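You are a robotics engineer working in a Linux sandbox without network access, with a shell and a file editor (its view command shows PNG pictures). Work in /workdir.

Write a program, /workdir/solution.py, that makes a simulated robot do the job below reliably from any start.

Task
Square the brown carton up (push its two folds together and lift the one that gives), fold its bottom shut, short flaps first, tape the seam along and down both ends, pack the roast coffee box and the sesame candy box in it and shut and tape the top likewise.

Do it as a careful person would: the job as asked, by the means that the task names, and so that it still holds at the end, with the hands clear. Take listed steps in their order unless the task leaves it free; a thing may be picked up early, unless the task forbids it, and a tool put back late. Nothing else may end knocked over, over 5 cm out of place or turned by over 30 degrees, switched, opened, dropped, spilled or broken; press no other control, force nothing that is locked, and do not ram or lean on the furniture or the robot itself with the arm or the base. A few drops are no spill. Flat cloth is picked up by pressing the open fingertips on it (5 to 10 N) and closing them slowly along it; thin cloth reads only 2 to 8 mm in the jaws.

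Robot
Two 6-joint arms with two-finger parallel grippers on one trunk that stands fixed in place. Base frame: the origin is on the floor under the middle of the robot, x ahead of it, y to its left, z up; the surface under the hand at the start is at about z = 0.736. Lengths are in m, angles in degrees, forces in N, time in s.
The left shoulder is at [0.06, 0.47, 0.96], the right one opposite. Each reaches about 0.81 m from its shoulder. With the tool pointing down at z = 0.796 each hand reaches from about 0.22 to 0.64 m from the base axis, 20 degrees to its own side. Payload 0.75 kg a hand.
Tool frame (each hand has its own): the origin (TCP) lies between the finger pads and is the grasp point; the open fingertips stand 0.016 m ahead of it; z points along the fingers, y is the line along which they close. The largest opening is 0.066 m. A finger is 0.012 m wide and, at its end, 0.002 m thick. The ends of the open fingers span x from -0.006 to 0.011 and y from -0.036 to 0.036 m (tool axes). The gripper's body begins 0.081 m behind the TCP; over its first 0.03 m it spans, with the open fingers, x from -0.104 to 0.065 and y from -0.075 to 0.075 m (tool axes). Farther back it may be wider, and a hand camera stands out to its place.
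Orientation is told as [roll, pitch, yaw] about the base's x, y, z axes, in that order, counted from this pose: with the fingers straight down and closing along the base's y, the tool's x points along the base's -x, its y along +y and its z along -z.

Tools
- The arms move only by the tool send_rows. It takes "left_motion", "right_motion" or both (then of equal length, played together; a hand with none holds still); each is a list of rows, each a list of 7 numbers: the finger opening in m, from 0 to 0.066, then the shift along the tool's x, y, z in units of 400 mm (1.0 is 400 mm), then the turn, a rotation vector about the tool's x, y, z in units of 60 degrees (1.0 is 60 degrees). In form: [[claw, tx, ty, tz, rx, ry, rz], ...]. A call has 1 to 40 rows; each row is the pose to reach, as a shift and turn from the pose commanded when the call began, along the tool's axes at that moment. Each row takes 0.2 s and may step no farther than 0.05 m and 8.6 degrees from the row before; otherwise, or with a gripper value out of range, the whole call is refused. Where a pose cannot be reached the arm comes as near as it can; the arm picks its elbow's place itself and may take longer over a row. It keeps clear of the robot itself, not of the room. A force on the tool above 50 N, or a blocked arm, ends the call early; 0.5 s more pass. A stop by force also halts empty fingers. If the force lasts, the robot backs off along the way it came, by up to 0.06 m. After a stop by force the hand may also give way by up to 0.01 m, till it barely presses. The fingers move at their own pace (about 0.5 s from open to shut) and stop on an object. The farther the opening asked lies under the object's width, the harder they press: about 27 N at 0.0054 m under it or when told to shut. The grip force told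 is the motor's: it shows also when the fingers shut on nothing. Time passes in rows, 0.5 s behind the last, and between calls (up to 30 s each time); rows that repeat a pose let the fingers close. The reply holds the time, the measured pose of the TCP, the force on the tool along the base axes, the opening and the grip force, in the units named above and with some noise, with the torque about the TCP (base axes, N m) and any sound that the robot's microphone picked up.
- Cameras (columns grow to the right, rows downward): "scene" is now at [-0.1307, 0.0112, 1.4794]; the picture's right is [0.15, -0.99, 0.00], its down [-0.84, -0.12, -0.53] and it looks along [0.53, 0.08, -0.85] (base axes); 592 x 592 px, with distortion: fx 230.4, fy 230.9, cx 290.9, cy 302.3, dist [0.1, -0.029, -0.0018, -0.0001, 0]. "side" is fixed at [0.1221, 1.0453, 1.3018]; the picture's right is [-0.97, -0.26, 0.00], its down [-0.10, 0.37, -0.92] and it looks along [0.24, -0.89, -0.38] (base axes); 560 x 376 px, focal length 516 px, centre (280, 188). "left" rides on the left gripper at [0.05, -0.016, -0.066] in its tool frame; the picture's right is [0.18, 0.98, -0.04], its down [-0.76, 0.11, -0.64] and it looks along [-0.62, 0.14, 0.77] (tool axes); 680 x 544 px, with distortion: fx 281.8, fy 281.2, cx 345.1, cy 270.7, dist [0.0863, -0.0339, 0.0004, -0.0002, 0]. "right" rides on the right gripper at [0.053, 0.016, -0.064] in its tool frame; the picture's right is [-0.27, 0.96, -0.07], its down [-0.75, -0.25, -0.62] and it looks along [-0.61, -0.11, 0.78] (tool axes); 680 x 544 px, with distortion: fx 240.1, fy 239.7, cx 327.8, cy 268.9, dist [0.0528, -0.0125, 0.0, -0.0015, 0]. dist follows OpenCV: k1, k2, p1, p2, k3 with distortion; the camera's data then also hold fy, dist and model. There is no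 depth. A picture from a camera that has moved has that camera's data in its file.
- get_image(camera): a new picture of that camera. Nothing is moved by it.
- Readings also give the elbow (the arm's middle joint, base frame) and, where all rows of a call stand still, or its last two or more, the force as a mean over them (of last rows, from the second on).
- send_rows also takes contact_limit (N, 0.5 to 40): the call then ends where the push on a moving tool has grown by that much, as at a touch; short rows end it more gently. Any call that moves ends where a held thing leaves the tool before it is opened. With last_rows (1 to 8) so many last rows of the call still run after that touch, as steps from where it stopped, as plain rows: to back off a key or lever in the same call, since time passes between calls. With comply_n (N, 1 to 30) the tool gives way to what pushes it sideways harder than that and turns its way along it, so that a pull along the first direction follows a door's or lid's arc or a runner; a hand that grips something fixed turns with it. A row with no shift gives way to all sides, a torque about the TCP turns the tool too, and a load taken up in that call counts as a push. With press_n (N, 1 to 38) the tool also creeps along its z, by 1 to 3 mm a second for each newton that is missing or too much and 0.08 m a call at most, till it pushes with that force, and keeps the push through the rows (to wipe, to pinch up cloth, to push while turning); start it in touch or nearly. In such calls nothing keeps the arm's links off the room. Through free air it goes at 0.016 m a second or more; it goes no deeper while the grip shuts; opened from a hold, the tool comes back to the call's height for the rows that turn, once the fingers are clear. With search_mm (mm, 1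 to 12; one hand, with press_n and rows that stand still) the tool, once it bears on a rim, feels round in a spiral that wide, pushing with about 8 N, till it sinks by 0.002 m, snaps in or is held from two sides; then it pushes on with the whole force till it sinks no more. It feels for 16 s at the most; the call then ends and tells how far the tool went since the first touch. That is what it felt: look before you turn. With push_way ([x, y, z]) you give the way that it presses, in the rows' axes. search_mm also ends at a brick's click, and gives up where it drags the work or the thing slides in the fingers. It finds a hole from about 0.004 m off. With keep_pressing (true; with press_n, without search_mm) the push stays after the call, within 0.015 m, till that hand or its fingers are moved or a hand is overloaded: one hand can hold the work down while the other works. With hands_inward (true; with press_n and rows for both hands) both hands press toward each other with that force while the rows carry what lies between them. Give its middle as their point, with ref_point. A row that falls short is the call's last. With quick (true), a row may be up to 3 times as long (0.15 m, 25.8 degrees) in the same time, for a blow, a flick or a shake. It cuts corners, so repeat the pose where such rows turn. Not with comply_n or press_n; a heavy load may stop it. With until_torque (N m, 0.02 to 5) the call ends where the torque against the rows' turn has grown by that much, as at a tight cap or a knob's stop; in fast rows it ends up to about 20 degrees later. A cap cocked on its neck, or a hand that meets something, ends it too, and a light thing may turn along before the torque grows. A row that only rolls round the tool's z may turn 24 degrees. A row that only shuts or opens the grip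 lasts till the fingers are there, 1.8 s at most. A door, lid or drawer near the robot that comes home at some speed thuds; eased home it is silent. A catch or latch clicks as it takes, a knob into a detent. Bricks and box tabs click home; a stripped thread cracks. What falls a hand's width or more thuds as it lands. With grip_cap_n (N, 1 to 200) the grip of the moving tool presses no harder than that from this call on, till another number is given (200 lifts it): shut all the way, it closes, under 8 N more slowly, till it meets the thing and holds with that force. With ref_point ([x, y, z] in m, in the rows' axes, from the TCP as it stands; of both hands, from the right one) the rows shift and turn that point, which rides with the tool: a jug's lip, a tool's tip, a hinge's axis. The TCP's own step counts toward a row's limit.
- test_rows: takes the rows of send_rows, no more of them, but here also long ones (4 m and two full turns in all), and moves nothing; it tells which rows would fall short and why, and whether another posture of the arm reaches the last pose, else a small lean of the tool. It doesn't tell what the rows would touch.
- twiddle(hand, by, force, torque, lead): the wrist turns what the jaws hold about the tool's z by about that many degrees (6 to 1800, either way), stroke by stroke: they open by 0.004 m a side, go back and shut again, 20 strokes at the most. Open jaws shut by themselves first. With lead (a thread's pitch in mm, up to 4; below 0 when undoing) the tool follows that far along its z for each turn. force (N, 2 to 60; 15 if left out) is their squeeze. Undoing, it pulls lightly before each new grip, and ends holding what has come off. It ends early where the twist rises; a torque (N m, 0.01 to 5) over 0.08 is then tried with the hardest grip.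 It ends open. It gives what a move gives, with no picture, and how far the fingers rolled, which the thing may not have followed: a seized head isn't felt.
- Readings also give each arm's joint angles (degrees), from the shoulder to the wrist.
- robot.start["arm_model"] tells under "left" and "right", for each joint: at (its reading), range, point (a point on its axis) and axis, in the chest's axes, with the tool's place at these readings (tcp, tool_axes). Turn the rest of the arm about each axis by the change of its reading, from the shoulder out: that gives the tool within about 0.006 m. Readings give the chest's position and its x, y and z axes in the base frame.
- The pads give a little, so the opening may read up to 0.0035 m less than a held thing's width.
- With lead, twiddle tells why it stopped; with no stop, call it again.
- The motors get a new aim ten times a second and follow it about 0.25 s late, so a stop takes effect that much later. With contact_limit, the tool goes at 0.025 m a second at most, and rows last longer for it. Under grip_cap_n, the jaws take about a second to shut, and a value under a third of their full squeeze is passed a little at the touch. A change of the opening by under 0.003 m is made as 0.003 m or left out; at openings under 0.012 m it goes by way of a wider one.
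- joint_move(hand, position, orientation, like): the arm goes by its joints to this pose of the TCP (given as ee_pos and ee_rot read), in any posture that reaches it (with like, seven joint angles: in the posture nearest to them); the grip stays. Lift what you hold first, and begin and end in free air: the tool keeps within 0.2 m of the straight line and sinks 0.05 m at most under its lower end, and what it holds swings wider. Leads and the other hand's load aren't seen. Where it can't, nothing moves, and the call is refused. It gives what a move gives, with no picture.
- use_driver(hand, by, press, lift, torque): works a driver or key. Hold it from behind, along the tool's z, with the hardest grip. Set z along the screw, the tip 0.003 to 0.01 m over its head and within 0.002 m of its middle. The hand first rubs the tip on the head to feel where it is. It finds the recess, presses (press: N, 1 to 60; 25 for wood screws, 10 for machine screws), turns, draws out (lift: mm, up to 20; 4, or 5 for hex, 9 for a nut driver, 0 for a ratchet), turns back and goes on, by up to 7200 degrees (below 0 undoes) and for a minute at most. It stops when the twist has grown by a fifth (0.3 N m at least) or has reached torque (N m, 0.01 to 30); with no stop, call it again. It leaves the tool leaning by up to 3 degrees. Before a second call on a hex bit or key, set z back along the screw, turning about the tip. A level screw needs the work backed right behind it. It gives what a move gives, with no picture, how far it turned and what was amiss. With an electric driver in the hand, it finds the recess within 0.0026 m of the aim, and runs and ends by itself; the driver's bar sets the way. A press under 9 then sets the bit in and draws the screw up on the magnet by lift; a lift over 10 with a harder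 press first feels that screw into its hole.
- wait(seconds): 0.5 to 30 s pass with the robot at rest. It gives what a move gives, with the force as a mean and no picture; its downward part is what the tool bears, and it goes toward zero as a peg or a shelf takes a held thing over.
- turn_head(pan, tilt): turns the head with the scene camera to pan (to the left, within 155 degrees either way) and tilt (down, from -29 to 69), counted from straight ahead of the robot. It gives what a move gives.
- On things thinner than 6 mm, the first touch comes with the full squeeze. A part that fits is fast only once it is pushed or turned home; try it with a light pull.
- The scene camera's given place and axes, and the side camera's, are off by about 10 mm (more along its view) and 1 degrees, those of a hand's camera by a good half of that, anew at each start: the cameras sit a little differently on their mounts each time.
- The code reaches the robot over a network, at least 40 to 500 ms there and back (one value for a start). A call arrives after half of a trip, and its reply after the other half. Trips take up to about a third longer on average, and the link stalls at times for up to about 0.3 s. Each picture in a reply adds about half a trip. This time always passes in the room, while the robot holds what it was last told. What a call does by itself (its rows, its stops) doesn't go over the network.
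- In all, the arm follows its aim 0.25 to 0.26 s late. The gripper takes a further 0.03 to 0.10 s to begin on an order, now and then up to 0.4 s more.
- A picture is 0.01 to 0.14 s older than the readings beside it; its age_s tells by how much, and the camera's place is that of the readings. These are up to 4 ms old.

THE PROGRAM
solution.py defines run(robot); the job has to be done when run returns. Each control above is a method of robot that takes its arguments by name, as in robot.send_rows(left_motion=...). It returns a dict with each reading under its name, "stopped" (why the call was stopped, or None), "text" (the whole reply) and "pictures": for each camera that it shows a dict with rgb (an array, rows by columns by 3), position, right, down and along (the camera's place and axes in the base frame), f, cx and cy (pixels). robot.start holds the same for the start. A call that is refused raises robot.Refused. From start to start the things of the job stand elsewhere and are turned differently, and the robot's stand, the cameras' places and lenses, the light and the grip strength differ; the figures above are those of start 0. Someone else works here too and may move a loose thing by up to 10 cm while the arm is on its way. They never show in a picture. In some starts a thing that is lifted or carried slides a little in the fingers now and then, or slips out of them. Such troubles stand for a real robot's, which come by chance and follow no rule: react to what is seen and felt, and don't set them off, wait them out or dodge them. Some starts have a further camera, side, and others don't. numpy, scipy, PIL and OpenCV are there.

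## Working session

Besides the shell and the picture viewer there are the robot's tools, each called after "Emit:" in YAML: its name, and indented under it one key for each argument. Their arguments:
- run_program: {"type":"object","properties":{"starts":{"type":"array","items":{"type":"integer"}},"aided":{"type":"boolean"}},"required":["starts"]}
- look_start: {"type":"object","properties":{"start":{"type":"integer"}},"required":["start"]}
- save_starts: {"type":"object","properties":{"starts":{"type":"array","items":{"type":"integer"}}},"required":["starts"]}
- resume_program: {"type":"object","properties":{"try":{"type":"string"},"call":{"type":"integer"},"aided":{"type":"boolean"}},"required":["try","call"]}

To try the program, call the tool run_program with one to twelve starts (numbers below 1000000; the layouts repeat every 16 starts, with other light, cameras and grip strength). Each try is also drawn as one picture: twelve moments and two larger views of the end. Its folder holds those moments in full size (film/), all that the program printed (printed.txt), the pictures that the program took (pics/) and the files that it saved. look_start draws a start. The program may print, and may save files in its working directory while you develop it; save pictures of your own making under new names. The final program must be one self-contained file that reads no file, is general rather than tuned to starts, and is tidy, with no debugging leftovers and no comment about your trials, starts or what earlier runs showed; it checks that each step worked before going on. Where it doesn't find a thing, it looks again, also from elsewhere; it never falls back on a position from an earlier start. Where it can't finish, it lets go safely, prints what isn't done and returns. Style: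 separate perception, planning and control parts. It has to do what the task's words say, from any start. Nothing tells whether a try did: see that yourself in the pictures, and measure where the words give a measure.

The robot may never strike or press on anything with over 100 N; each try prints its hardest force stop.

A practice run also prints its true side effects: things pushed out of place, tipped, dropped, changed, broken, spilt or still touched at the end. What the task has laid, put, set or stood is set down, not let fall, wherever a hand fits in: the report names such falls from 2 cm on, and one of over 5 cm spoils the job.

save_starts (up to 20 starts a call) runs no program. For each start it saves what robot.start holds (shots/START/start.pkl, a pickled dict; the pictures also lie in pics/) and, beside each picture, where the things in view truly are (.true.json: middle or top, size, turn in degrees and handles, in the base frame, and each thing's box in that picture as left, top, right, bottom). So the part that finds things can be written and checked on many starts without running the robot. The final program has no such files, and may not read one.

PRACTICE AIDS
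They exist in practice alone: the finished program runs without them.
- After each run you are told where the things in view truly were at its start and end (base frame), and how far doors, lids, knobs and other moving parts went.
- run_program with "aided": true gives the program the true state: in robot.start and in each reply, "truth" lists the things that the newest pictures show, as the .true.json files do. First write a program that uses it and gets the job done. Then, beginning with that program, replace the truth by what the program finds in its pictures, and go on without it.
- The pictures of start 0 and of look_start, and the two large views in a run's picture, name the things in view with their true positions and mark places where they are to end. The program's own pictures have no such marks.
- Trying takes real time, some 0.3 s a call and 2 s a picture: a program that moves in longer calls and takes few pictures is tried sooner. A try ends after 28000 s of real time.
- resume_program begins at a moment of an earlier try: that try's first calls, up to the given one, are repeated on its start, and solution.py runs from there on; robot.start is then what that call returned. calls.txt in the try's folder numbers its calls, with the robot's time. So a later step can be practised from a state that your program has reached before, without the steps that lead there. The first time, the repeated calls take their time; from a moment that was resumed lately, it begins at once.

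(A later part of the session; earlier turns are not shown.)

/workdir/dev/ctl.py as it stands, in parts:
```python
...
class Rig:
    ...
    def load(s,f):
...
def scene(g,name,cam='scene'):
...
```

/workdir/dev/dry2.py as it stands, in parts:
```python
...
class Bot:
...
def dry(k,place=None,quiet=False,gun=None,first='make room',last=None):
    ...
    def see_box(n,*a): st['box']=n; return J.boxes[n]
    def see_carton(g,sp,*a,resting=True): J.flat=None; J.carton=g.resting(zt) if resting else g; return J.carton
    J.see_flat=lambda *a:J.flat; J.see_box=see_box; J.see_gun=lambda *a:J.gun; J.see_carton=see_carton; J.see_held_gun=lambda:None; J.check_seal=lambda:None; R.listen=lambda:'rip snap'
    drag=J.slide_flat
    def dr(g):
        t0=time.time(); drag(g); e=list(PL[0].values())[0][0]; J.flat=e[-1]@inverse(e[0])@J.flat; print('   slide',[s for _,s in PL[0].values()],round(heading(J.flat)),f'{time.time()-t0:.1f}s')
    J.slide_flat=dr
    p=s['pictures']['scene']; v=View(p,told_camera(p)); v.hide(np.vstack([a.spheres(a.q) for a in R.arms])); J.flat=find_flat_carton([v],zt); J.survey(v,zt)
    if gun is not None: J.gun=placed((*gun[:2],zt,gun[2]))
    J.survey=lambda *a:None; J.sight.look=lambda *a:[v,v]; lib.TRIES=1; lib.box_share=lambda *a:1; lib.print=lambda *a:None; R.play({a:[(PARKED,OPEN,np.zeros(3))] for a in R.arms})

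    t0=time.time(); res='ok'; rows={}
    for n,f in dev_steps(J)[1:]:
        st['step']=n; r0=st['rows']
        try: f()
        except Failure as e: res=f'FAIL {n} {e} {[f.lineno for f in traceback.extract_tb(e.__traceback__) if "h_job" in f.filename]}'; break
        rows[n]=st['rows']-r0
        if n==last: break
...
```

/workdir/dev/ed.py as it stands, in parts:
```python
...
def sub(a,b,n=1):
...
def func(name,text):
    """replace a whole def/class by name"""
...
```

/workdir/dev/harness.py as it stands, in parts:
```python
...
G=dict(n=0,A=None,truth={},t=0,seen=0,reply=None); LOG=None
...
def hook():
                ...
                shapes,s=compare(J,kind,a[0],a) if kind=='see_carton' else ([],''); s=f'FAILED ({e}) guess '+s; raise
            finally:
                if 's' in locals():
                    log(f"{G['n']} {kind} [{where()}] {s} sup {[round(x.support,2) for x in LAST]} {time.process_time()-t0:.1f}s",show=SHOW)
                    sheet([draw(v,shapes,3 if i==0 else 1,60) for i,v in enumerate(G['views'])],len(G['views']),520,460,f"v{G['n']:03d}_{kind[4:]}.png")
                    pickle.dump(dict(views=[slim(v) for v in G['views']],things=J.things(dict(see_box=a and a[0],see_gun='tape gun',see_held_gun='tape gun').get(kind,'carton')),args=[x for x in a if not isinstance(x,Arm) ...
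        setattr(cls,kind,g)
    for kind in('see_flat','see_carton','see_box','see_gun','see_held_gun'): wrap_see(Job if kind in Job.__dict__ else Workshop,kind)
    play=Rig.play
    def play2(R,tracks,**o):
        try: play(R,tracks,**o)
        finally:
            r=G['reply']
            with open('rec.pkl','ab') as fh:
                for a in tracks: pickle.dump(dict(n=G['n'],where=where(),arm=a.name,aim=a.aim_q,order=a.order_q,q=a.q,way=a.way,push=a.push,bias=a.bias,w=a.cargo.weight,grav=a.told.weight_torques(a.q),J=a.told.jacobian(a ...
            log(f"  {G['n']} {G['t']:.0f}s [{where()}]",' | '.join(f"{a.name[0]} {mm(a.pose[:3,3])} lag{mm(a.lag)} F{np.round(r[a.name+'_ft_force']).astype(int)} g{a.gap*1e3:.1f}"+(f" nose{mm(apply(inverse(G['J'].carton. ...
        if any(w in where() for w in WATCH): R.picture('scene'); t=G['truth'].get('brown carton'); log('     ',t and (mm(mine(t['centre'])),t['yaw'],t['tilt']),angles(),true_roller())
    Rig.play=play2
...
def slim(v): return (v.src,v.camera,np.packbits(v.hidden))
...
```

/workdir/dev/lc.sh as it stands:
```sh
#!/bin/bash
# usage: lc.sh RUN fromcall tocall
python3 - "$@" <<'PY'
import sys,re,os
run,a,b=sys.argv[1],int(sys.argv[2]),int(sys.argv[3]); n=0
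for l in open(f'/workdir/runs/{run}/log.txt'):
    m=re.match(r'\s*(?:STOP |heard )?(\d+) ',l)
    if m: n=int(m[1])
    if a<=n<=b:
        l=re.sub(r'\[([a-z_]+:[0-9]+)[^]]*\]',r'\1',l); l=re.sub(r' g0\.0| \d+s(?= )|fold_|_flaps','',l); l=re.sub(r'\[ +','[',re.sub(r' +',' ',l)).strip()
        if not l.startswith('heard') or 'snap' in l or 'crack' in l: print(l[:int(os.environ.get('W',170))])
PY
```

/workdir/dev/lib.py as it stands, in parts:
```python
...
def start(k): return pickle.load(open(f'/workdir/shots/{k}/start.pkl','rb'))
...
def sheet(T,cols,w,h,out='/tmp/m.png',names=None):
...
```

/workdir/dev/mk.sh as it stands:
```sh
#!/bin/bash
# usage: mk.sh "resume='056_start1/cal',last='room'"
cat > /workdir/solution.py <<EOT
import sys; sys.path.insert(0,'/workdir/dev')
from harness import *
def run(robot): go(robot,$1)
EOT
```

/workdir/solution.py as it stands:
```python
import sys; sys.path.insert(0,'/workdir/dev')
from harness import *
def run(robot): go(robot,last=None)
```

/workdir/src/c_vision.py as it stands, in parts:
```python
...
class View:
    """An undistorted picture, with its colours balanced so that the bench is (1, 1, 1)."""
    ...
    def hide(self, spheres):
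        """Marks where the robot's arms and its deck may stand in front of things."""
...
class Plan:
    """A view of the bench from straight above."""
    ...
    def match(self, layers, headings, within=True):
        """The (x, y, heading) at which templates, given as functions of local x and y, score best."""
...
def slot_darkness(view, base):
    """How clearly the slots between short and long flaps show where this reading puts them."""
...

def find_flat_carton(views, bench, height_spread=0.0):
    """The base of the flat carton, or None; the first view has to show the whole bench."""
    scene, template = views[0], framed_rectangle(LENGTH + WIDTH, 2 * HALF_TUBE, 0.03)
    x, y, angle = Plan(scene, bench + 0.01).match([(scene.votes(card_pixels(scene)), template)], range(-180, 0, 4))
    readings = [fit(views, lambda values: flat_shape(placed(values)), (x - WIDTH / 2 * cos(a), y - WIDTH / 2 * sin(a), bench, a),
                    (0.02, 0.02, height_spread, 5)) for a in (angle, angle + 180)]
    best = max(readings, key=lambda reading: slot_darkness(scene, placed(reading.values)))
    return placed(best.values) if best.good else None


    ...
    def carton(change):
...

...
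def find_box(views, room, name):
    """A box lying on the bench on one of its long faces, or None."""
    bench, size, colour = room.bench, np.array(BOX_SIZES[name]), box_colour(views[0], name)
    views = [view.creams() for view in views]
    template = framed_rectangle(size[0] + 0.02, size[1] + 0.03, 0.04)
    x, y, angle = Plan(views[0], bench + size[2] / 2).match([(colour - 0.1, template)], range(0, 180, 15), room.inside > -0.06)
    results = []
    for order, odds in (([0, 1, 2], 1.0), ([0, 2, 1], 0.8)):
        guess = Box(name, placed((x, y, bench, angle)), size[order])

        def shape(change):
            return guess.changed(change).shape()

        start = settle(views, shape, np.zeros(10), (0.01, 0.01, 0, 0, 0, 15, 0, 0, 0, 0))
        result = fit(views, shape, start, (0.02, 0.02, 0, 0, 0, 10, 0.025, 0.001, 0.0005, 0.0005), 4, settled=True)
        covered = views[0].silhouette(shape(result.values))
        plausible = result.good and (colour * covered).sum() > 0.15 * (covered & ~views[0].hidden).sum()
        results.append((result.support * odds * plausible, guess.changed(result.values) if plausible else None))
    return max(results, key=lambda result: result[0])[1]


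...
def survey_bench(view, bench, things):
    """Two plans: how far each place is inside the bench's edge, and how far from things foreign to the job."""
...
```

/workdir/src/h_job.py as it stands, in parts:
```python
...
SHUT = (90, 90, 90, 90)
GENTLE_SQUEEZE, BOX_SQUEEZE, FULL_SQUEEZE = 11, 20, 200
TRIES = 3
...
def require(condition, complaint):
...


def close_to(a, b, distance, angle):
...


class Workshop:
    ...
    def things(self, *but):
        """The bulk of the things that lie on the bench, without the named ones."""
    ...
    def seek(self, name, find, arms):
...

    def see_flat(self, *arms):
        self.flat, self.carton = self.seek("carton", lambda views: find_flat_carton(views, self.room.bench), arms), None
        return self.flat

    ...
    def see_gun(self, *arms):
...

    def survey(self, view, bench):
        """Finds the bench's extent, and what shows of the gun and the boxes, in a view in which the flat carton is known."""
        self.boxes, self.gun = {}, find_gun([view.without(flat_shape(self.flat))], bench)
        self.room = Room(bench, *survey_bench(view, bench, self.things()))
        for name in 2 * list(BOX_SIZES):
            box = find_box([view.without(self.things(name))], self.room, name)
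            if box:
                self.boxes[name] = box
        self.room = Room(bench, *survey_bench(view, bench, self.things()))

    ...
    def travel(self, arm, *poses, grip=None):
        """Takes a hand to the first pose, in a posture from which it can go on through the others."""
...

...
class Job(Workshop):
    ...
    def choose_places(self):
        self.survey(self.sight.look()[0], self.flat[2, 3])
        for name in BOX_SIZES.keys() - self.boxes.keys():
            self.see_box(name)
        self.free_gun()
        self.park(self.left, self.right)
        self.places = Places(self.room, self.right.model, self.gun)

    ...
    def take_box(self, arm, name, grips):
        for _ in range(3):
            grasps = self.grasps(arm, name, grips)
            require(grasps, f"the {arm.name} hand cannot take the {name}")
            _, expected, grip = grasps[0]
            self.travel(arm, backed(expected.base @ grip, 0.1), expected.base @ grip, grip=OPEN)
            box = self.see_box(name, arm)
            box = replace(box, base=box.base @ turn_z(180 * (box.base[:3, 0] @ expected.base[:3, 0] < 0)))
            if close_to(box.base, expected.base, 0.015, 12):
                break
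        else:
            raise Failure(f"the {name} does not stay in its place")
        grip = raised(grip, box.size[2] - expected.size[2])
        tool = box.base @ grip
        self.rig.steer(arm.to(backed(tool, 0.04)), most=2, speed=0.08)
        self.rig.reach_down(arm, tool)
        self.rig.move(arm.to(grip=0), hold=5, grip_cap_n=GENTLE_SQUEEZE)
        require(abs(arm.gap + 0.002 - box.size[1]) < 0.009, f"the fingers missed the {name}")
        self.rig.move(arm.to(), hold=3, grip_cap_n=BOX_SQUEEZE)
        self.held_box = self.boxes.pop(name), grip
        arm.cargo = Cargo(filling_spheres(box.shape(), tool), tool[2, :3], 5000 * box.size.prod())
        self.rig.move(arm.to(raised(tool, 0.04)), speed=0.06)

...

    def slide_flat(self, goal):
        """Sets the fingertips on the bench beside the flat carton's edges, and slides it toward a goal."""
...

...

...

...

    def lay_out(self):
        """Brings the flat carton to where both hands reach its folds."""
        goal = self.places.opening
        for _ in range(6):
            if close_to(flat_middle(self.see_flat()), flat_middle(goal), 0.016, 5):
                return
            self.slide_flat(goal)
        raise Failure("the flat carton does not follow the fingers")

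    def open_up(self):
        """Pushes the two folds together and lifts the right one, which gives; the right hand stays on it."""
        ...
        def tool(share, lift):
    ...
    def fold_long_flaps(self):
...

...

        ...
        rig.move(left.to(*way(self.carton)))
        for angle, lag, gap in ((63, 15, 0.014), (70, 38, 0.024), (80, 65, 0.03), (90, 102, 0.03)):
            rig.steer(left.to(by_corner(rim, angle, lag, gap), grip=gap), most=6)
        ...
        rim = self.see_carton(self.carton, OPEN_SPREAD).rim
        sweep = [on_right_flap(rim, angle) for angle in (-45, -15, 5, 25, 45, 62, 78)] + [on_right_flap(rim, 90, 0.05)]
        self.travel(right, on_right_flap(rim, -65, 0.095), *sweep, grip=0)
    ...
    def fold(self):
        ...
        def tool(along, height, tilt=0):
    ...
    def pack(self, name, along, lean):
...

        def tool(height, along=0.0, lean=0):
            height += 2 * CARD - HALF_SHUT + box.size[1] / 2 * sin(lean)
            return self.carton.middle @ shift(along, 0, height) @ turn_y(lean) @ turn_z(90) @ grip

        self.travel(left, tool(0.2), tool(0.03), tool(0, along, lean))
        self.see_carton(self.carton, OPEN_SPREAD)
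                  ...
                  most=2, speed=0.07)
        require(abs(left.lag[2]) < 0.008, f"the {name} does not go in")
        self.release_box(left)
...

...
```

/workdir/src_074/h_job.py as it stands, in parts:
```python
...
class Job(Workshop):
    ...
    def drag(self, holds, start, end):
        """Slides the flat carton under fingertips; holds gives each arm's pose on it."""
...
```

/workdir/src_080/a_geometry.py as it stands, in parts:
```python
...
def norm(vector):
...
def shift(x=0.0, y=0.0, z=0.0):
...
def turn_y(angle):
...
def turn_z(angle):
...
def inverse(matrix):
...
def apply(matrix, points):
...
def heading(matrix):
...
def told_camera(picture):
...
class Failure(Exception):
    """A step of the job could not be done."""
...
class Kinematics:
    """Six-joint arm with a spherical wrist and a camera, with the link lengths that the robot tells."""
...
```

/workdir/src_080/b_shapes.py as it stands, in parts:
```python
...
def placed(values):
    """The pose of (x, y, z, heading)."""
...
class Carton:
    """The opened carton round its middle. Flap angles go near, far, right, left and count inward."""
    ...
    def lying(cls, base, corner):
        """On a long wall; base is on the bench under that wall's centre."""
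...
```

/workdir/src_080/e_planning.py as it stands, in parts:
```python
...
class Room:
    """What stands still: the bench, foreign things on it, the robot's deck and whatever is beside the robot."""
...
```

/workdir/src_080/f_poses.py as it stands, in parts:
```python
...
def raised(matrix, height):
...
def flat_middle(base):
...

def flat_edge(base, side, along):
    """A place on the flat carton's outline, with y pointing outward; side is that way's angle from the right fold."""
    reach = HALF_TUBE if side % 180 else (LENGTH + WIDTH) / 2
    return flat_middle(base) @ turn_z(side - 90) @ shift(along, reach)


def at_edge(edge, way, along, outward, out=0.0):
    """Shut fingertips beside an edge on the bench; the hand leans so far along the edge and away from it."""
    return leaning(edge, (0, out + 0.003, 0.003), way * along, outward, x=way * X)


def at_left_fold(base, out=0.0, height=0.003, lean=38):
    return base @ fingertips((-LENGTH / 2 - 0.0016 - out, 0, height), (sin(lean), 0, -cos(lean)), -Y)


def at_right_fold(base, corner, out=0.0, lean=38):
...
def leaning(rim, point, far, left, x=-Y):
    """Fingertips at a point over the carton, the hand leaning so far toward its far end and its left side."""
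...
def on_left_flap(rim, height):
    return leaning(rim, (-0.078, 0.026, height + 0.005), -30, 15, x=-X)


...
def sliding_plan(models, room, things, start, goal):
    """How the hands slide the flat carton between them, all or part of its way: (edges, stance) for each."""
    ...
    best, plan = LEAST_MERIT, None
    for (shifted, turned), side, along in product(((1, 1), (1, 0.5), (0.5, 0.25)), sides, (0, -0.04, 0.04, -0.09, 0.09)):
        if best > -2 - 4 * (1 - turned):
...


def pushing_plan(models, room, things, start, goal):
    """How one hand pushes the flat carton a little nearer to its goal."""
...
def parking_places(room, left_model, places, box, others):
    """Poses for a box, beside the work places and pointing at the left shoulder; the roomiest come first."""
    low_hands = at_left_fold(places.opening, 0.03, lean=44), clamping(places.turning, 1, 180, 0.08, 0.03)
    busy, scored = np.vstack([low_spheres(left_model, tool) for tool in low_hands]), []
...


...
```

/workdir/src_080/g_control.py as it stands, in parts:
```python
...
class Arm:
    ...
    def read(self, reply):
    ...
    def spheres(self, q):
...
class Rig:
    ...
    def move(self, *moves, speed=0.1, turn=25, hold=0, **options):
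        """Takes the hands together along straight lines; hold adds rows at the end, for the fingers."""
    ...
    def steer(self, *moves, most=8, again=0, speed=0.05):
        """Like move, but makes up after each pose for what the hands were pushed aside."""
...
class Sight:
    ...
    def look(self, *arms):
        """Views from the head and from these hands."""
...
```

```bash
cd /workdir && for r in 4 8 12 25; do echo "== $r"; grep -E "slide_flat:2(6[5-9]|7)|lay_out" runs/081_start$r/log.txt | grep -v -E "swing|see_flat \[slide" | sed -E 's/\[([a-z_]+:[0-9]+)[^]]*\]/\1/; s/ g0.0//g; s/ [0-9]+s / /; s/slide_flat//; s/ +/ /g; s/\[ /[/g' | head -$([ $r = 12 ] && echo 0 || echo 12) | cut -c1-130; done; W=150 dev/lc.sh 081_start12 165 179
```

```text
== 4
129 see_flat lay_out:280 [0.533 -0.147 0.738] -100.0 err [0 0 0] -0.0 sup [0.96, 0.8] 0.2s
 134 :265 l [509 -14 779] lag[4 2 2] F[1 -1 2] | r [443 -404 782] lag[1 -1 0] F[2 1 3]
 135 :266 l [515 -15 758] lag[-2 3 -6] F[-8 8 4] | r [445 -405 759] lag[-1 0 -6] F[-9 1 16]
 136 :269 l [515 -22 761] lag[-4 -2 -3] F[-9 9 3] | r [448 -398 762] lag[-2 4 -4] F[-3 -2 -2]
 137 :271 l [514 -22 761] lag[-2 0 -3] F[10 -6 -4] | r [449 -398 763] lag[-3 2 -4] F[1 -5 -1]
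 138 :271 l [444 84 758] lag[2 3 -1] F[4 -4 -4] | r [390 -294 761] lag[-10 7 -4] F[0 -10 9]
 139 :271 l [381 191 761] lag[0 5 -2] F[4 -4 -3] | r [324 -184 760] lag[-10 6 -3] F[0 -12 11]
 140 :271 l [381 191 762] lag[-1 5 -4] F[0 0 0] | r [317 -174 760] lag[-3 -4 -3] F[0 -2 2]
 141 :273 l [386 208 763] lag[-3 0 -1] F[3 -2 -4] | r [314 -189 763] lag[-2 -1 0] F[1 5 -3]
 142 :274 l [384 209 812] lag[-1 -2 -1] F[-1 -1 -3] | r [314 -190 814] lag[-2 0 -1] F[-1 -1 -4]
144 see_flat lay_out:280 [0.565 -0.057 0.738] -138.4 err [0 0 0] 0.6 sup [0.96, 0.92] 0.2s
 149 :265 l [597 99 779] lag[-1 2 0] F[-10 4 3] | r [298 -183 777] lag[3 2 2] F[-3 -2 3]
== 8
122 see_flat lay_out:280 [0.361 -0.164 0.728] -106.5 err [0 0 0] -0.1 sup [0.96, 0.83] 0.2s
 127 :265 l [391 -39 770] lag[4 1 1] F[0 0 2] | r [282 -433 771] lag[2 0 0] F[-1 1 3]
 128 :266 l [394 -41 746] lag[1 3 -4] F[-3 4 2] | r [285 -435 744] lag[-1 2 -2] F[-9 -5 23]
 129 :269 l [395 -50 745] lag[-3 0 1] F[-4 6 6] | r [285 -434 744] lag[2 13 0] F[-15 -21 15]
 130 :271 l [388 -50 747] lag[4 2 -2] F[7 -6 0] | r [288 -422 746] lag[-1 -1 -2] F[-1 -2 -1]
STOP 131 :271<lay_out:282<open_up:288 stopped in row 6 (right hand): the force on the tool passed its limit at 90 N (the readings 
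 132 :271 l [393 -16 753] lag[3 3 0] F[-5 7 2] | r [296 -396 745] lag[0 0 0] F[0 0 2]
142 see_flat lay_out:280 [0.37 -0.125 0.728] -105.3 err [1 0 0] 0.1 sup [0.88, 0.8] 0.2s
 147 :265 l [399 1 769] lag[3 0 2] F[1 0 2] | r [299 -395 771] lag[0 0 0] F[0 0 2]
 148 :266 l [401 -2 746] lag[0 3 -4] F[-6 8 6] | r [300 -397 744] lag[-1 1 -2] F[-10 -6 23]
 149 :269 l [402 -10 747] lag[-3 0 -1] F[-5 5 3] | r [300 -396 745] lag[2 12 -1] F[-14 -18 16] g1.5
 150 :271 l [394 -12 746] lag[5 4 -1] F[6 -4 0] | r [302 -387 747] lag[-1 1 -2] F[-3 -4 0]
== 12
== 25
109 see_flat lay_out:280 [0.381 -0.103 0.735] -28.8 err [0 0 0] -0.2 sup [0.97, 0.8] 0.2s
115 see_flat lay_out:280 [0.52 -0.177 0.735] 151.3 err [139 -75 0] 179.9 sup [0.96, 0.79] 0.2s
121 see_flat lay_out:280 [0.381 -0.103 0.735] -29.0 err [0 0 0] -0.5 sup [0.96, 0.69] 0.2s
127 see_flat lay_out:280 [0.52 -0.177 0.735] 151.4 err [139 -75 0] 179.9 sup [0.96, 0.79] 0.2s
133 see_flat lay_out:280 [0.381 -0.103 0.735] -29.1 err [0 0 0] -0.5 sup [0.97, 0.72] 0.2s
 138 :265 l [271 -43 778] lag[0 -1 1] F[1 0 2] | r [612 -236 776] lag[3 0 3] F[-4 -1 2]
 139 :266 l [269 -44 754] lag[2 -1 -4] F[-3 5 8] | r [615 -237 756] lag[0 0 -6] F[-16 -6 12]
 140 :269 l [278 -52 755] lag[3 2 -1] F[-5 9 2] | r [609 -234 759] lag[-4 4 -3] F[8 2 -3]
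 141 :271 l [280 -50 757] lag[0 1 -3] F[0 -9 -2] | r [610 -231 760] lag[-3 -1 -4] F[-4 -5 3]
 142 :271 l [303 61 757] lag[-2 1 -4] F[2 -5 -4] | r [533 -237 761] lag[-6 1 -7] F[9 -1 -1]
 143 :271 l [344 147 756] lag[-2 3 -4] F[3 -3 -1] | r [438 -218 760] lag[-8 4 -7] F[6 -2 1]
STOP 144 :271<lay_out:282<open_up:288 stopped in row 7 (left hand): the force on the tool passed its limit at 55 N (the readings a
167 see_flat open_up:293 [0.406 0.036 0.739] -98.4 err [4 1 0] -0.5 sup [0.85, 0.45] 0.4s
168 open_up:295 l [429 175 809] lag[1 1 2] F[1 -2 2] | r [363 -252 814] lag[1 -1 0] F[0 1 2]
169 open_up:296 l [431 175 757] lag[-2 -1 0] F[-4 2 2] | r [370 -247 760] lag[-3 0 -1] F[-1 -1 3]
170 open_up:296 l [432 170 756] lag[-4 -6 -2] F[-6 7 7] | r [369 -239 760] lag[-1 0 0] F[-3 -2 2]
171 open_up:298 l [435 164 756] lag[-8 -8 -2] F[-6 10 11] | r [370 -233 760] lag[-1 1 -1] F[-2 -2 2]
172 open_up:299 l [430 154 756] lag[-3 2 -2] F[-1 9 3] | r [370 -231 760] lag[-1 -1 -1] F[-3 -6 1]
173 open_up:300 r [366 -234 778] lag[3 1 1] F[2 -4 -5]
174 open_up:307 l [427 152 756] lag[-1 4 -2] F[0 14 1] | r [367 -233 779] lag[3 1 1] F[-3 -13 -3]
175 open_up:307 l [428 152 756] lag[-1 4 -2] F[2 18 2] | r [369 -234 779] lag[0 1 0] F[-5 -19 -3]
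176 open_up:307 l [428 152 756] lag[-1 4 -2] F[4 20 2] | r [370 -234 779] lag[-1 1 0] F[-6 -21 -2]
177 open_up:309 l [431 159 756] lag[-4 -3 -2] F[2 14 3] | r [380 -221 830] lag[-8 8 0] F[-5 -20 0]
STOP 178 open_up:309 stopped in row 2 (left hand): the arm was blocked; the commanded pose is now the measured one
q [27.8, 40.7, 0.0, 100.4, 57.0, 40.4, -31.3] [24.4, 15.8, 0.0, 126.6, 65.2, 35.2, -23.6]
179 open_up:309 l [431 161 756] lag[0 -1 0] F[-2 1 0] | r [382 -219 834] lag[0 0 0] F[0 0 1]
179 Trying again, because stopped in row 2 (left hand): the arm was blocked; the commanded pos
```

```bash
cd /workdir
cd dev && python3 - <<'EOF'
from lib import *
import glob,re
for d in sorted(glob.glob('/workdir/runs/07[5-9]*')+glob.glob('/workdir/runs/08*')):
    try: L=[l for l in open(d+'/log.txt') if re.search(r's \[open_up:\d+\]',l) and ' | ' in l]
    except: continue
    o=[]
    for l in L[4:11]:
        P=[np.array(x.split(),float) for x in re.findall(r'[lr] \[([^]]*)\]',l)]; o.append(norm(P[0]-P[1]))
    if o: print(d[-11:],np.round(o[0]-np.array(o[1:])).astype(int))
E=[]
for k in range(32):
    s=start(k)
    for h in HANDS:
        m=Kinematics(h,s); E.append(m.tool(np.delete(s[h+'_joint angles'],2))[:3,3]-s[h+'_ee_pos'])
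print(np.mean(E,0)*1e3,np.std(E,0)*1e3)
EOF
for r in 4 5 6 8 12 25; do grep -E "take_box:19[0-9]|take_box:18[5-9]" ../runs/081_start$r/log.txt | grep -o "g[0-9.]*$" | head -12 | tr '\n' ' '; echo; done; grep -n "grip_cap" ../runs/081_start6/calls.txt | head -4 | cut -c1-300
```

```text
/075_start4 [-1 -1 -2 -1 20 22]
/076_start2 [  2   2   2  16  22 111]
/076_start5 [  1   1   2  15  24 112]
/076_start7 [  1   3   2  16  23 109]
/076_start8 [  2   2   3  15  24 114]
081_start12 [ -1  -1  -1  -1  -1 -44]
081_start25 [1 1 1 2 0 1]
/081_start4 [  2   2   2  15  22 112]
/081_start8 [  1   1   2  15  24 112]
[-0.053 -0.012 -0.032] [0.248 0.239 0.27 ]
g65.9 g65.9 g65.7 g65.9 g65.5 
g66.1 g63.7 
g65.9 
g65.9 g65.9 g65.9 g65.9 
g65.9 g65.3 
g66.1 g65.8 
```

```bash
cd /workdir && sed -n 86,92p runs/081_start6/calls.txt | cut -c1-200; for r in 4 5 6 8 12 25; do grep -E "take_box:20[4-9]|take_box:21[01]|see_box \[take_box" runs/081_start$r/log.txt | grep -o -E "g[0-9.]*$|size \[[^]]*\]" | head -8 | tr '\n' ' '; echo; done; grep -l "broken" runs/*/*.txt runs/*/*.json 2>/dev/null | head
```

```text
86 147.0 s send_rows
87 149.6 s send_rows
88 151.5 s send_rows
89 153.0 s send_rows
90 157.3 s send_rows
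91 158.8 s send_rows
92 159.8 s send_rows
size [2 2 2] g65.9 g65.9 g46.2 g45.8 g45.8 size [3 0 1] g65.9 
size [1 2 1] g66.1 g66.1 g50.0 g49.7 g49.7 size [0 1 1] g63.7 
size [2 1 1] g65.9 g65.9 g49.6 g46.1 g46.1 
size [1 2 1] g65.9 g65.9 g47.7 g46.9 g46.9 size [2 2 2] g65.9 
size [2 1 1] g65.9 g65.9 g51.8 g51.2 g51.2 size [2 1 1] g65.3 
size [2 2 1] g66.1 g66.1 g46.7 g38.6 g35.1 size [2 2 1] g65.8 
```

```bash
cd /workdir && W=190 dev/lc.sh 081_start4 543 564 | grep -v "long:461"; W=200 dev/lc.sh 081_start6 60 101 | grep -E "see_|Trying"; ls runs/081_start6/v*.png | tr '\n' ' ' | sed 's/runs.081_start6.//g'
```

```text
543 long:450 l [303 -8 869] lag[-4 -3 -4] F[0 -4 3] g25.2
544 long:450 l [296 -20 866] lag[1 5 -7] F[1 -6 3] g30.7
545 long:450 l [297 -16 866] lag[1 4 -10] F[0 -4 7] g30.0
546 long:452 l [298 -16 866] lag[0 5 -10] F[-1 -1 14] g29.8
547 long:454 r [372 -136 946] lag[1 0 0] F[5 5 0] g39.7
548 long:455 l [305 -8 862] lag[18 10 -1] F[-6 -1 4]
549 long:456 l [305 -8 861] lag[18 9 0] F[-4 -4 26]
551 see_carton long:458 [0.386 -0.055 0.791] h-27.8 tilt0 c92 [90 90 -45 87] err [1 -1 -1][2 -1 0][2 -1 -1][2 -1 0] | bbf=90 btf=90 bw=92 fbf=90 ftf=-48 lbf=90 ltf=90 lw=88 rbf=90 rtf=90 rw=
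552 swing:117 r [310 -219 883] lag[0 1 1] F[1 -1 3]
561 long:463 r [381 -87 878] lag[-4 -5 -22] F[-10 -11 33]
562 long:464 l [306 -7 861] lag[17 9 0] F[-5 -2 -2]
563 long:465 l [308 -2 868] lag[19 13 5] F[1 -16 -8]
STOP 564 long:466<fold:476 stopped in row 4 (left hand): the force on the tool passed its limit at 54 N (the readings are from after the stop); the commanded pose is now the measured one
q [69.1, 28.6, 0.0, 91.5, -33.6, 40.6, 64.3] [44.0, 18.7, 0.0, 111.2, 53.8, 19.7, 21.8]
72 see_box choose_places:172 sesame [0.505 0.178 0.728] 90 err [8 -1 0] 0.0 size [4 1 1] sup [0.34, 0.37, 0.37, 0.37, 0.97, 0.94] 0.5s
74 see_gun free_gun:511 [0.524 -0.527 0.728] -1 err [1 1 0] handle [1 0 0] sup [0.92] 0.4s
79 see_box set_aside:235 roast [0.357 0.105 0.728] 48 err [3 -1 -1] 0.1 size [-3 -3 -3] sup [0.74, 0.61] 0.2s
83 see_box take_box:195 roast [0.357 0.105 0.728] 48 err [2 -1 1] 0.7 size [2 1 1] sup [0.89, 0.68] 0.3s
99 see_box set_aside:235 sesame [0.502 0.179 0.728] 89 err [4 0 -1] -0.9 size [-1 -1 -1] sup [1.0, 1.0] 0.1s
100 Trying again, because the right hand cannot take the sesame candy box
v059_flat.png v072_box.png v074_gun.png v079_box.png v083_box.png v099_box.png v116_box.png v133_box.png 
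```

```bash
cd /workdir/dev && W=190 ./lc.sh 081_start4 553 560; ls ../runs/081_start6/pics | tail -8 | tr '\n' ' '; python3 - <<'EOF'
from lib import *
import glob
a=sorted(glob.glob('/workdir/runs/081_start6/pics/*scene.png'))[-1]; b=sorted(glob.glob('/workdir/runs/081_start4/pics/*scene.png'))
c=sorted(glob.glob('/workdir/runs/081_start4/pics/*left.png')); print([x[-14:] for x in c[-9:]])
L=[cv2.imread(a)[180:360,150:400],cv2.imread('/workdir/runs/081_start4/v551_carton.png')]+[cv2.imread(x) for x in c[-8:-4]]
sheet(L,3,420,330)
EOF
```

```text
553 long:461 r [329 -179 885] lag[1 1 0] F[-2 -3 2]
554 long:461 r [344 -158 897] lag[-2 2 4] F[-2 -4 -6]
555 long:461 r [352 -139 906] lag[0 1 -2] F[-4 -5 2]
556 long:461 r [362 -120 905] lag[-1 0 -3] F[-1 -3 -3]
557 long:461 r [373 -101 897] lag[-2 -1 -2] F[-6 -7 4]
558 long:461 r [379 -91 886] lag[-2 0 -3] F[-5 -6 4]
559 long:461 r [381 -87 880] lag[-1 1 -11] F[-16 -23 22]
560 long:461 r [382 -87 878] lag[-5 -5 -22] F[-15 -23 37]
147_scene.json 147_scene.png 151_scene.json 151_scene.png 154_scene.json 154_scene.png 155_left.json 155_left.png ['s/266_left.png', 's/318_left.png', 's/443_left.png', 's/466_left.png', 's/489_left.png', 's/496_left.png', 's/519_left.png', 's/525_left.png', 's/572_left.png']
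```

View /tmp/m.png

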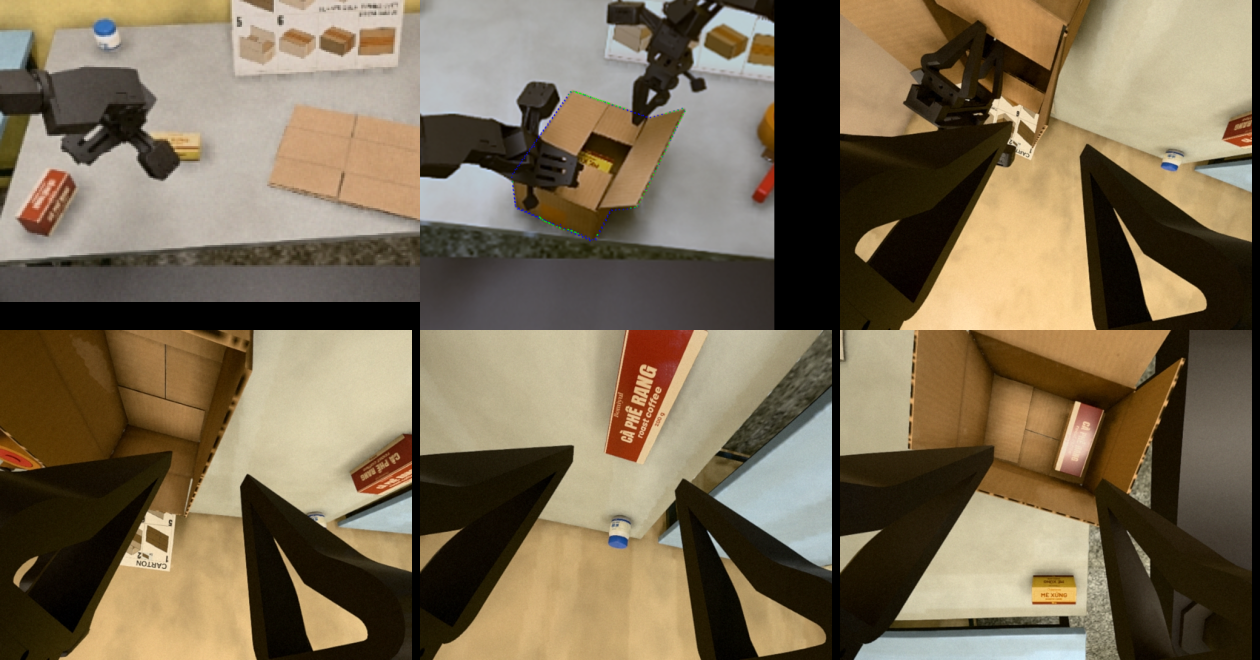

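```bash
cd /workdir/dev && python3 - <<'EOF'
from lib import *
def recs(r):
    f=open(f'/workdir/runs/{r}/rec.pkl','rb')
    while True:
        try: yield pickle.load(f)
        except EOFError: return
for k,ns in((5,(128,131)),(8,(128,131,151)),(25,(143,144)),(4,(138,))):
    J=pickle.load(open(f'/workdir/runs/081_start{k}/room.pkl','rb'))[0]
    for r in recs(f'081_start{k}'):
        if r['n'] in ns or r['n']-1 in ns[1:]:
            a=getattr(J,r['arm']); T=a.model.tool(r['q']); Jp=r['J'][:3]; C=Jp@np.diag(np.radians(Arm.SAG))@Jp.T*1e3; w,V=np.linalg.eigh(C)
            low=apply(T,[(x,y,TIP) for x in(-.006,.011) for y in(-.002,.002)])[:,2].min()-J.room.bench
            print(k,r['n'],r['arm'][0],'z',T[:3,2].round(2),'y',T[:3,1].round(2),'low %.1f'%(low*1e3),'stiff %.2f'%w[0],(V[:,0]*np.sign(V[2,0])).round(2),'Cz',C[2].round(1))
EOF
```

```text
5 128 l z [ 0.03 -0.51 -0.86] y [ 0.52  0.74 -0.42] low 0.9 stiff 0.19 [-0.61  0.62  0.48] Cz [ 0.6 -0.6  1.6]
5 128 r z [-0.03  0.52 -0.85] y [-0.51 -0.74 -0.43] low 0.2 stiff 0.13 [-0.28 -0.33  0.9 ] Cz [0.3 0.2 0.3]
5 132 l z [ 0.04 -0.52 -0.85] y [ 0.53  0.73 -0.42] low 12.9 stiff 0.19 [-0.59  0.65  0.48] Cz [ 0.5 -0.6  1.6]
5 132 r z [-0.04  0.51 -0.86] y [-0.53 -0.74 -0.41] low 1.4 stiff 0.13 [-0.28 -0.33  0.9 ] Cz [0.3 0.2 0.3]
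8 128 l z [-0.12 -0.41 -0.9 ] y [-0.26 -0.86  0.43] low 1.8 stiff 0.20 [-0.46  0.71  0.53] Cz [ 0.4 -0.7  1.5]
8 128 r z [ 0.13  0.41 -0.91] y [0.25 0.87 0.43] low 0.2 stiff 0.10 [-0.29 -0.17  0.94] Cz [0.2 0.  0.2]
8 132 l z [-0.12 -0.42 -0.9 ] y [-0.26 -0.86  0.44] low 9.4 stiff 0.21 [-0.46  0.69  0.56] Cz [ 0.4 -0.6  1.4]
8 132 r z [ 0.12  0.39 -0.91] y [0.26 0.87 0.41] low 1.2 stiff 0.11 [-0.31 -0.2   0.93] Cz [0.3 0.1 0.2]
8 152 l z [-0.1  -0.42 -0.9 ] y [-0.24 -0.87  0.43] low 9.5 stiff 0.23 [-0.48  0.62  0.62] Cz [ 0.5 -0.6  1.2]
8 152 r z [ 0.11  0.41 -0.91] y [0.25 0.87 0.42] low 2.1 stiff 0.12 [-0.36 -0.26  0.9 ] Cz [0.3 0.1 0.3]
25 143 l z [ 0.03 -0.1  -0.99] y [ 0.24 -0.97  0.1 ] low 4.4 stiff 0.23 [-0.4   0.47  0.79] Cz [ 0.4 -0.5  0.7]
25 143 r z [ 0.38 -0.11 -0.92] y [-0.22  0.95 -0.21] low 6.3 stiff 0.22 [-0.58 -0.34  0.74] Cz [0.5 0.4 0.8]
25 145 l z [-0.06 -0.05 -1.  ] y [-0.02 -1.    0.05] low 2.5 stiff 0.26 [-0.42  0.46  0.79] Cz [ 0.4 -0.4  0.7]
25 145 r z [ 0.35 -0.2  -0.91] y [ 0.02  0.98 -0.21] low 6.0 stiff 0.23 [-0.52 -0.31  0.79] Cz [0.4 0.3 0.6]
4 138 l z [ 0.24 -0.45 -0.86] y [ 0.16  0.89 -0.43] low 2.0 stiff 0.18 [-0.55  0.56  0.62] Cz [ 0.6 -0.5  1.2]
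4 138 r z [ 0.3  -0.26 -0.92] y [ 0.2   0.96 -0.21] low 3.8 stiff 0.20 [-0.51 -0.25  0.82] Cz [0.4 0.3 0.6]
```

```bash
cd /workdir/dev && python3 - <<'EOF'
from ed import *
sub('GENTLE_SQUEEZE, BOX_SQUEEZE, FULL_SQUEEZE = 11, 20, 200','GENTLE_SQUEEZE, FULL_SQUEEZE = 11, 200')
sub('''        self.rig.move(arm.to(), hold=3, grip_cap_n=BOX_SQUEEZE)
''','')
func('flat_edge','''
def flat_edge(base, side, along):
    """A place on the flat carton's outline, with y pointing outward; side is that way's angle from the right fold."""
    reach = HALF_TUBE if side % 180 else (LENGTH + WIDTH) / 2
    return flat_middle(base) @ turn_z(side - 90) @ shift(along, reach, 0.003 if side else 0.008)
''')
func('at_edge','''
def at_edge(edge, way, along, outward, out=0.0):
    """Shut fingertips beside an edge, just over the bench; the hand leans so far along the edge and away from it."""
    return leaning(edge, (0, out + 0.003, 0.001 + 0.007 * sin(along)), way * along, outward, x=way * X)
''')
sub('def at_left_fold(base, out=0.0, height=0.003, lean=38):','def at_left_fold(base, out=0.0, height=0.003, lean=44):')
sub('at_left_fold(places.opening, 0.03, lean=44)','at_left_fold(places.opening, 0.03)')
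func('slide_flat','''
    def span(self):
        return norm(apply(self.left.pose, TIP * Z) - apply(self.right.pose, TIP * Z))

    def slide_flat(self, goal, offset):
        """Takes the flat carton between the fingertips and brings it toward a goal, close over the bench."""
        rig, start = self.rig, self.flat
        problem = {arm: arm.model for arm in rig.arms}, self.room, self.things("carton"), start, goal
        plan = sliding_plan(*problem) or pushing_plan(*problem)
        require(plan, "the hands do not get at the flat carton's edges")

        def at(stage, out, height, force=0):
            return [arm.to(raised(at_edge(edges[stage], *stance, out), height + offset), push=-force * edges[stage][:3, 1])
                    for arm, (edges, stance) in plan.items()]

        def clamped():
            return self.span() > norm(apply(self.left.aim - self.right.aim, TIP * Z)) - 0.009

        for arm, (edges, stance) in plan.items():
            tools = [at_edge(edge, *stance, 0.008) for edge in edges]
            self.travel(arm, raised(tools[0], 0.07), *tools, grip=0)
        if not close_to(self.see_flat(), start, 0.005, 2):
            return
        for out, height in ((0.012, 0.025), (0.009, 0.008), (0.006, 0)):
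            rig.steer(*at(0, out, height), most=2)
        rig.move(*at(0, -0.002, 0), speed=0.02)
        if len(plan) == 1:
            rig.move(*at(-1, 0, 0.001), speed=0.02, contact_limit=30)
            return rig.move(*at(-1, 0.012, 0.05))
        rig.move(*at(0, 0, 0, 7))
        for stage in range(4):
            rig.move(*at(stage, 0, 0.011, 7), speed=0.05)
            if not clamped():
                break
        rig.move(*at(stage, 0, 0.005, 7))
        rig.move(*at(stage, 0.015, 0.005), speed=0.04)
        rig.move(*at(stage, 0.015, 0.055))
''')
func('lay_out','''
    def lay_out(self):
        """Brings the flat carton to where both hands reach its folds."""
        goal = self.places.opening
        for offset in (0, 0, -0.001, 0, 0.001, -0.002, 0):
            if close_to(flat_middle(self.see_flat()), flat_middle(goal), 0.016, 5):
                return
            self.slide_flat(goal, offset)
        raise Failure("the flat carton does not follow the fingers")
''')
func('open_up','''
    def squeeze_folds(self, offset):
        """Pushes the two folds together and lifts the right one. It only gives if the fingertip is level with its hinge."""
        rig, left, right, base = self.rig, self.left, self.right, self.flat
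        self.travel(left, at_left_fold(base, 0.02, 0.06), at_left_fold(base), grip=OPEN)
        self.travel(right, raised(at_right_fold(base, 2, 0.02), 0.055), at_right_fold(base, 2),
                    at_right_fold(base, 95, lean=45), grip=OPEN)
        if not close_to(self.see_flat(left, right), base, 0.015, 4):
            return False
        base, along = self.flat, self.flat[:3, 0]

        def at(out, height, force=0, corner=2):
            return (left.to(raised(at_left_fold(base, out), height), push=force * along),
                    right.to(raised(at_right_fold(base, corner, out), height + offset), push=-force * along))

        rig.move(left.to(grip=0), right.to(grip=0))
        for out, height in ((0.014, 0.02), (0.009, 0.006), (0.005, 0)):
            rig.steer(*at(out, height), most=1.5)
        rig.move(*at(-0.002, 0), speed=0.02)
        rig.move(*at(0, 0, 7))
        rig.move(at(0, 0.015, 7)[1], speed=0.03)
        flat_span = self.span()
        for force in range(7, 26, 3):
            rig.move(*at(0, 0, force, 24), speed=0.04)
            require(self.span() > flat_span - 0.035, "the fingers slipped off a fold")
            if self.span() < flat_span - 0.006:
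                return True
        rig.move(*at(0, 0.003, 7), speed=0.04)
        rig.move(*at(0.015, 0.003), speed=0.04)
        rig.move(*at(0.02, 0.05))
        return False

    def open_up(self):
        """Opens the carton until it lies square on a long wall; the right hand stays on it."""
        rig, left, right = self.rig, self.left, self.right
        for offset in (0.002, 0.004, 0, 0.003, 0.001):
            self.lay_out()
            if self.squeeze_folds(offset):
                break
        else:
            raise Failure("the carton did not give")
        base, along = self.flat, self.flat[:3, 0]
        rig.move(left.to(at_left_fold(base, 0, 0.004), push=6 * along), right.to(at_right_fold(base, 40), push=-6 * along), speed=0.04)
        upward = [at_right_fold(base, corner, lean=45) for corner in (50, 60, 70, 80, 88, 95)]
        rig.move(left.to(push=along), right.to(*upward, push=-along), speed=0.06)
        rig.move(right.to(push=-10 * Z - 2 * along))
        rig.move(left.to(at_left_fold(base, 0.04, 0.006), at_left_fold(base, 0.08, 0.1, 55), push=0))
        require(self.see_carton(Carton.lying(base, 93), LYING_SPREAD).corner > 75, "the carton fell flat again")
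''')
sub('(0, -0.04, 0.04, -0.09, 0.09)','(0, -0.04, 0.04, -0.07, 0.07)')
# the flat carton cannot have turned end for end
sub('''def find_flat_carton(views, bench, height_spread=0.0):
    """The base of the flat carton, or None; the first view has to show the whole bench."""''','''def find_flat_carton(views, bench, height_spread=0.0, last=None):
    """The base of the flat carton, or None. Its slots, or its last known pose, tell which end is which."""''')
sub('''    best = max(readings, key=lambda reading: slot_darkness(scene, placed(reading.values)))
''','''    if last is None:
        best = max(readings, key=lambda reading: slot_darkness(scene, placed(reading.values)))
    else:
        best = max(readings, key=lambda reading: cos(reading.values[3] - heading(last)))
''')
sub('''        self.flat, self.carton = self.seek("carton", lambda views: find_flat_carton(views, self.room.bench), arms), None
''','''        self.flat = self.seek("carton", lambda views: find_flat_carton(views, self.room.bench, last=self.flat), arms)
        self.carton = None
''')
sub('''    x, y, angle = Plan(views[0], bench + size[2] / 2).match([(colour - 0.1, template)], range(0, 180, 15), room.inside > -0.06)
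''','''    on_bench = (room.inside > 0) | (Plan.GRID[0] < 0.35)
    x, y, angle = Plan(views[0], bench + size[2] / 2).match([(colour - 0.1, template)], range(0, 180, 15), on_bench)
''')
sub('''        self.survey(self.sight.look()[0], self.flat[2, 3])
        for name in BOX_SIZES.keys() - self.boxes.keys():
            self.see_box(name)
''','''        view = self.sight.look()[0]
        self.survey(view, self.flat[2, 3])
        self.see_gun()
        for name in BOX_SIZES.keys() - self.boxes.keys():
            self.see_box(name)
        self.map_room(view, self.room.bench)
''')
sub('''        self.room = Room(bench, *survey_bench(view, bench, self.things()))
''','''        self.map_room(view, bench)
''',2)
sub('''    def survey(self, view, bench):''','''    def map_room(self, view, bench):
        self.room = Room(bench, *survey_bench(view, bench, self.things()))

    def survey(self, view, bench):''')
# long flap
sub('(80, 65, 0.03), (90, 102, 0.03))','(80, 65, 0.03), (90, 102, 0.03), (91, 114, 0.03))')
sub('return leaning(rim, (-0.078, 0.026, height + 0.005), -30, 15, x=-X)','return leaning(rim, (-0.078, 0.026, height + 0.005), -30, 24, x=-X)')
sub('''        sweep = [on_right_flap''','''        require(apply(inverse(rim) @ left.pose, TIP * Z)[1] > 0.008, "the left hand slid off its flap")
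        sweep = [on_right_flap''')
# packing
sub('''        def tool(height, along=0.0, lean=0):
            height += 2 * CARD - HALF_SHUT + box.size[1] / 2 * sin(lean)
            return self.carton.middle @ shift(along, 0, height) @ turn_y(lean) @ turn_z(90) @ grip
''','''        def tool(height, along=0.0, lean=0):
            across = min(0.008, height / 8)
            height += 2 * CARD - HALF_SHUT + box.size[1] / 2 * sin(lean)
            return self.carton.middle @ shift(along, across, height) @ turn_y(lean) @ turn_z(90) @ grip
''')
sub('require(abs(left.lag[2]) < 0.008, f"the {name} does not go in")','require(abs(left.lag[2]) < 0.03, f"the {name} does not go in")')
s=open('dry2.py').read()
s=s.replace("def dr(g):","def dr(g,o):").replace("drag(g);","drag(g,o);").replace("J.survey=lambda *a:None;","J.survey=J.map_room=lambda *a:None;")
open('dry2.py','w').write(s)
EOF
cat > dryall.sh <<'EOF'
cd /workdir/dev; (python3 dry2.py 0 1 2 3 4 5 6 7 > /tmp/a.txt 2>&1 &  python3 dry2.py 8 9 10 11 12 13 14 15 >/tmp/b.txt 2>&1; wait); cat /tmp/a.txt /tmp/b.txt | grep -v -E "^ +slide|ok [0-9]+c [0-9]+r [0-9]+s $" | cut -c1-260
EOF
chmod +x dryall.sh; ./dryall.sh
```

```text
15 0.385 0.04 ok 397c 2287r 7s room:deckl@211=-3
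```

```bash
cd /workdir/dev && python3 - <<'EOF'
from lib import *
import lib,glob
D=[]; sd=lib.slot_darkness
def sd2(*a): D.append(sd(*a)); return D[-1]
lib.slot_darkness=sd2
class Bot: pass
for k in range(32):
    Bot.start=s=start(k); J=Job(Bot); R=J.rig; D.clear(); LAST.clear()
    p=s['pictures']['scene']; v=View(p,told_camera(p)); v.hide(np.vstack([a.spheres(a.q) for a in R.arms])); f=find_flat_carton([v],BENCH_HEIGHT,.015)
    i=int(np.argmax(D)); print(k,f'{D[i]:.2f}/{D[1-i]:.2f} {LAST[i].support-LAST[1-i].support:+.2f}',end='; ')
s=open('harness.py').read()
s=s.replace("    play=Rig.play\n","""    bs=lib.box_share
    def bs2(v,c,n): pickle.dump((slim(v),c),open(f"in{G['n']}.pkl",'wb')); return float(bs(v,c,n))
    lib.box_share=bs2
    play=Rig.play
""")
open('harness.py','w').write(s)
EOF
./mk.sh "resume='081_start12/room',last=None"
```

```text
0 0.29/0.02 +0.01; 1 0.33/0.05 +0.02; 2 0.44/0.02 -0.02; 3 0.39/0.02 +0.02; 4 0.28/0.02 +0.05; 5 0.36/0.02 +0.09; 6 0.23/0.02 +0.03; 7 0.25/0.02 -0.02; 8 0.42/0.05 +0.01; 9 0.35/0.01 +0.10; 10 0.42/0.03 +0.01; 11 0.43/0.03 +0.03; 12 0.35/0.01 -0.08; 13 0.41/0.03 +0.05; 14 0.44/0.04 +0.06; 15 0.31/0.02 +0.17; 16 0.33/0.03 +0.06; 17 0.36/0.04 +0.00; 18 0.44/0.02 +0.06; 19 0.35/0.10 +0.09; 20 0.29/0.11 +0.04; 21 0.37/0.02 +0.09; 22 0.31/0.03 +0.03; 23 0.52/0.01 +0.02; 24 0.28/0.04 +0.03; 25 0.52/0.01 +0.14; 26 0.40/0.02 +0.04; 27 0.37/0.03 +0.03; 28 0.33/0.01 +0.06; 29 0.42/0.03 +0.17; 30 0.26/0.02 -0.00; 31 0.29/0.02 +0.01; 
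```

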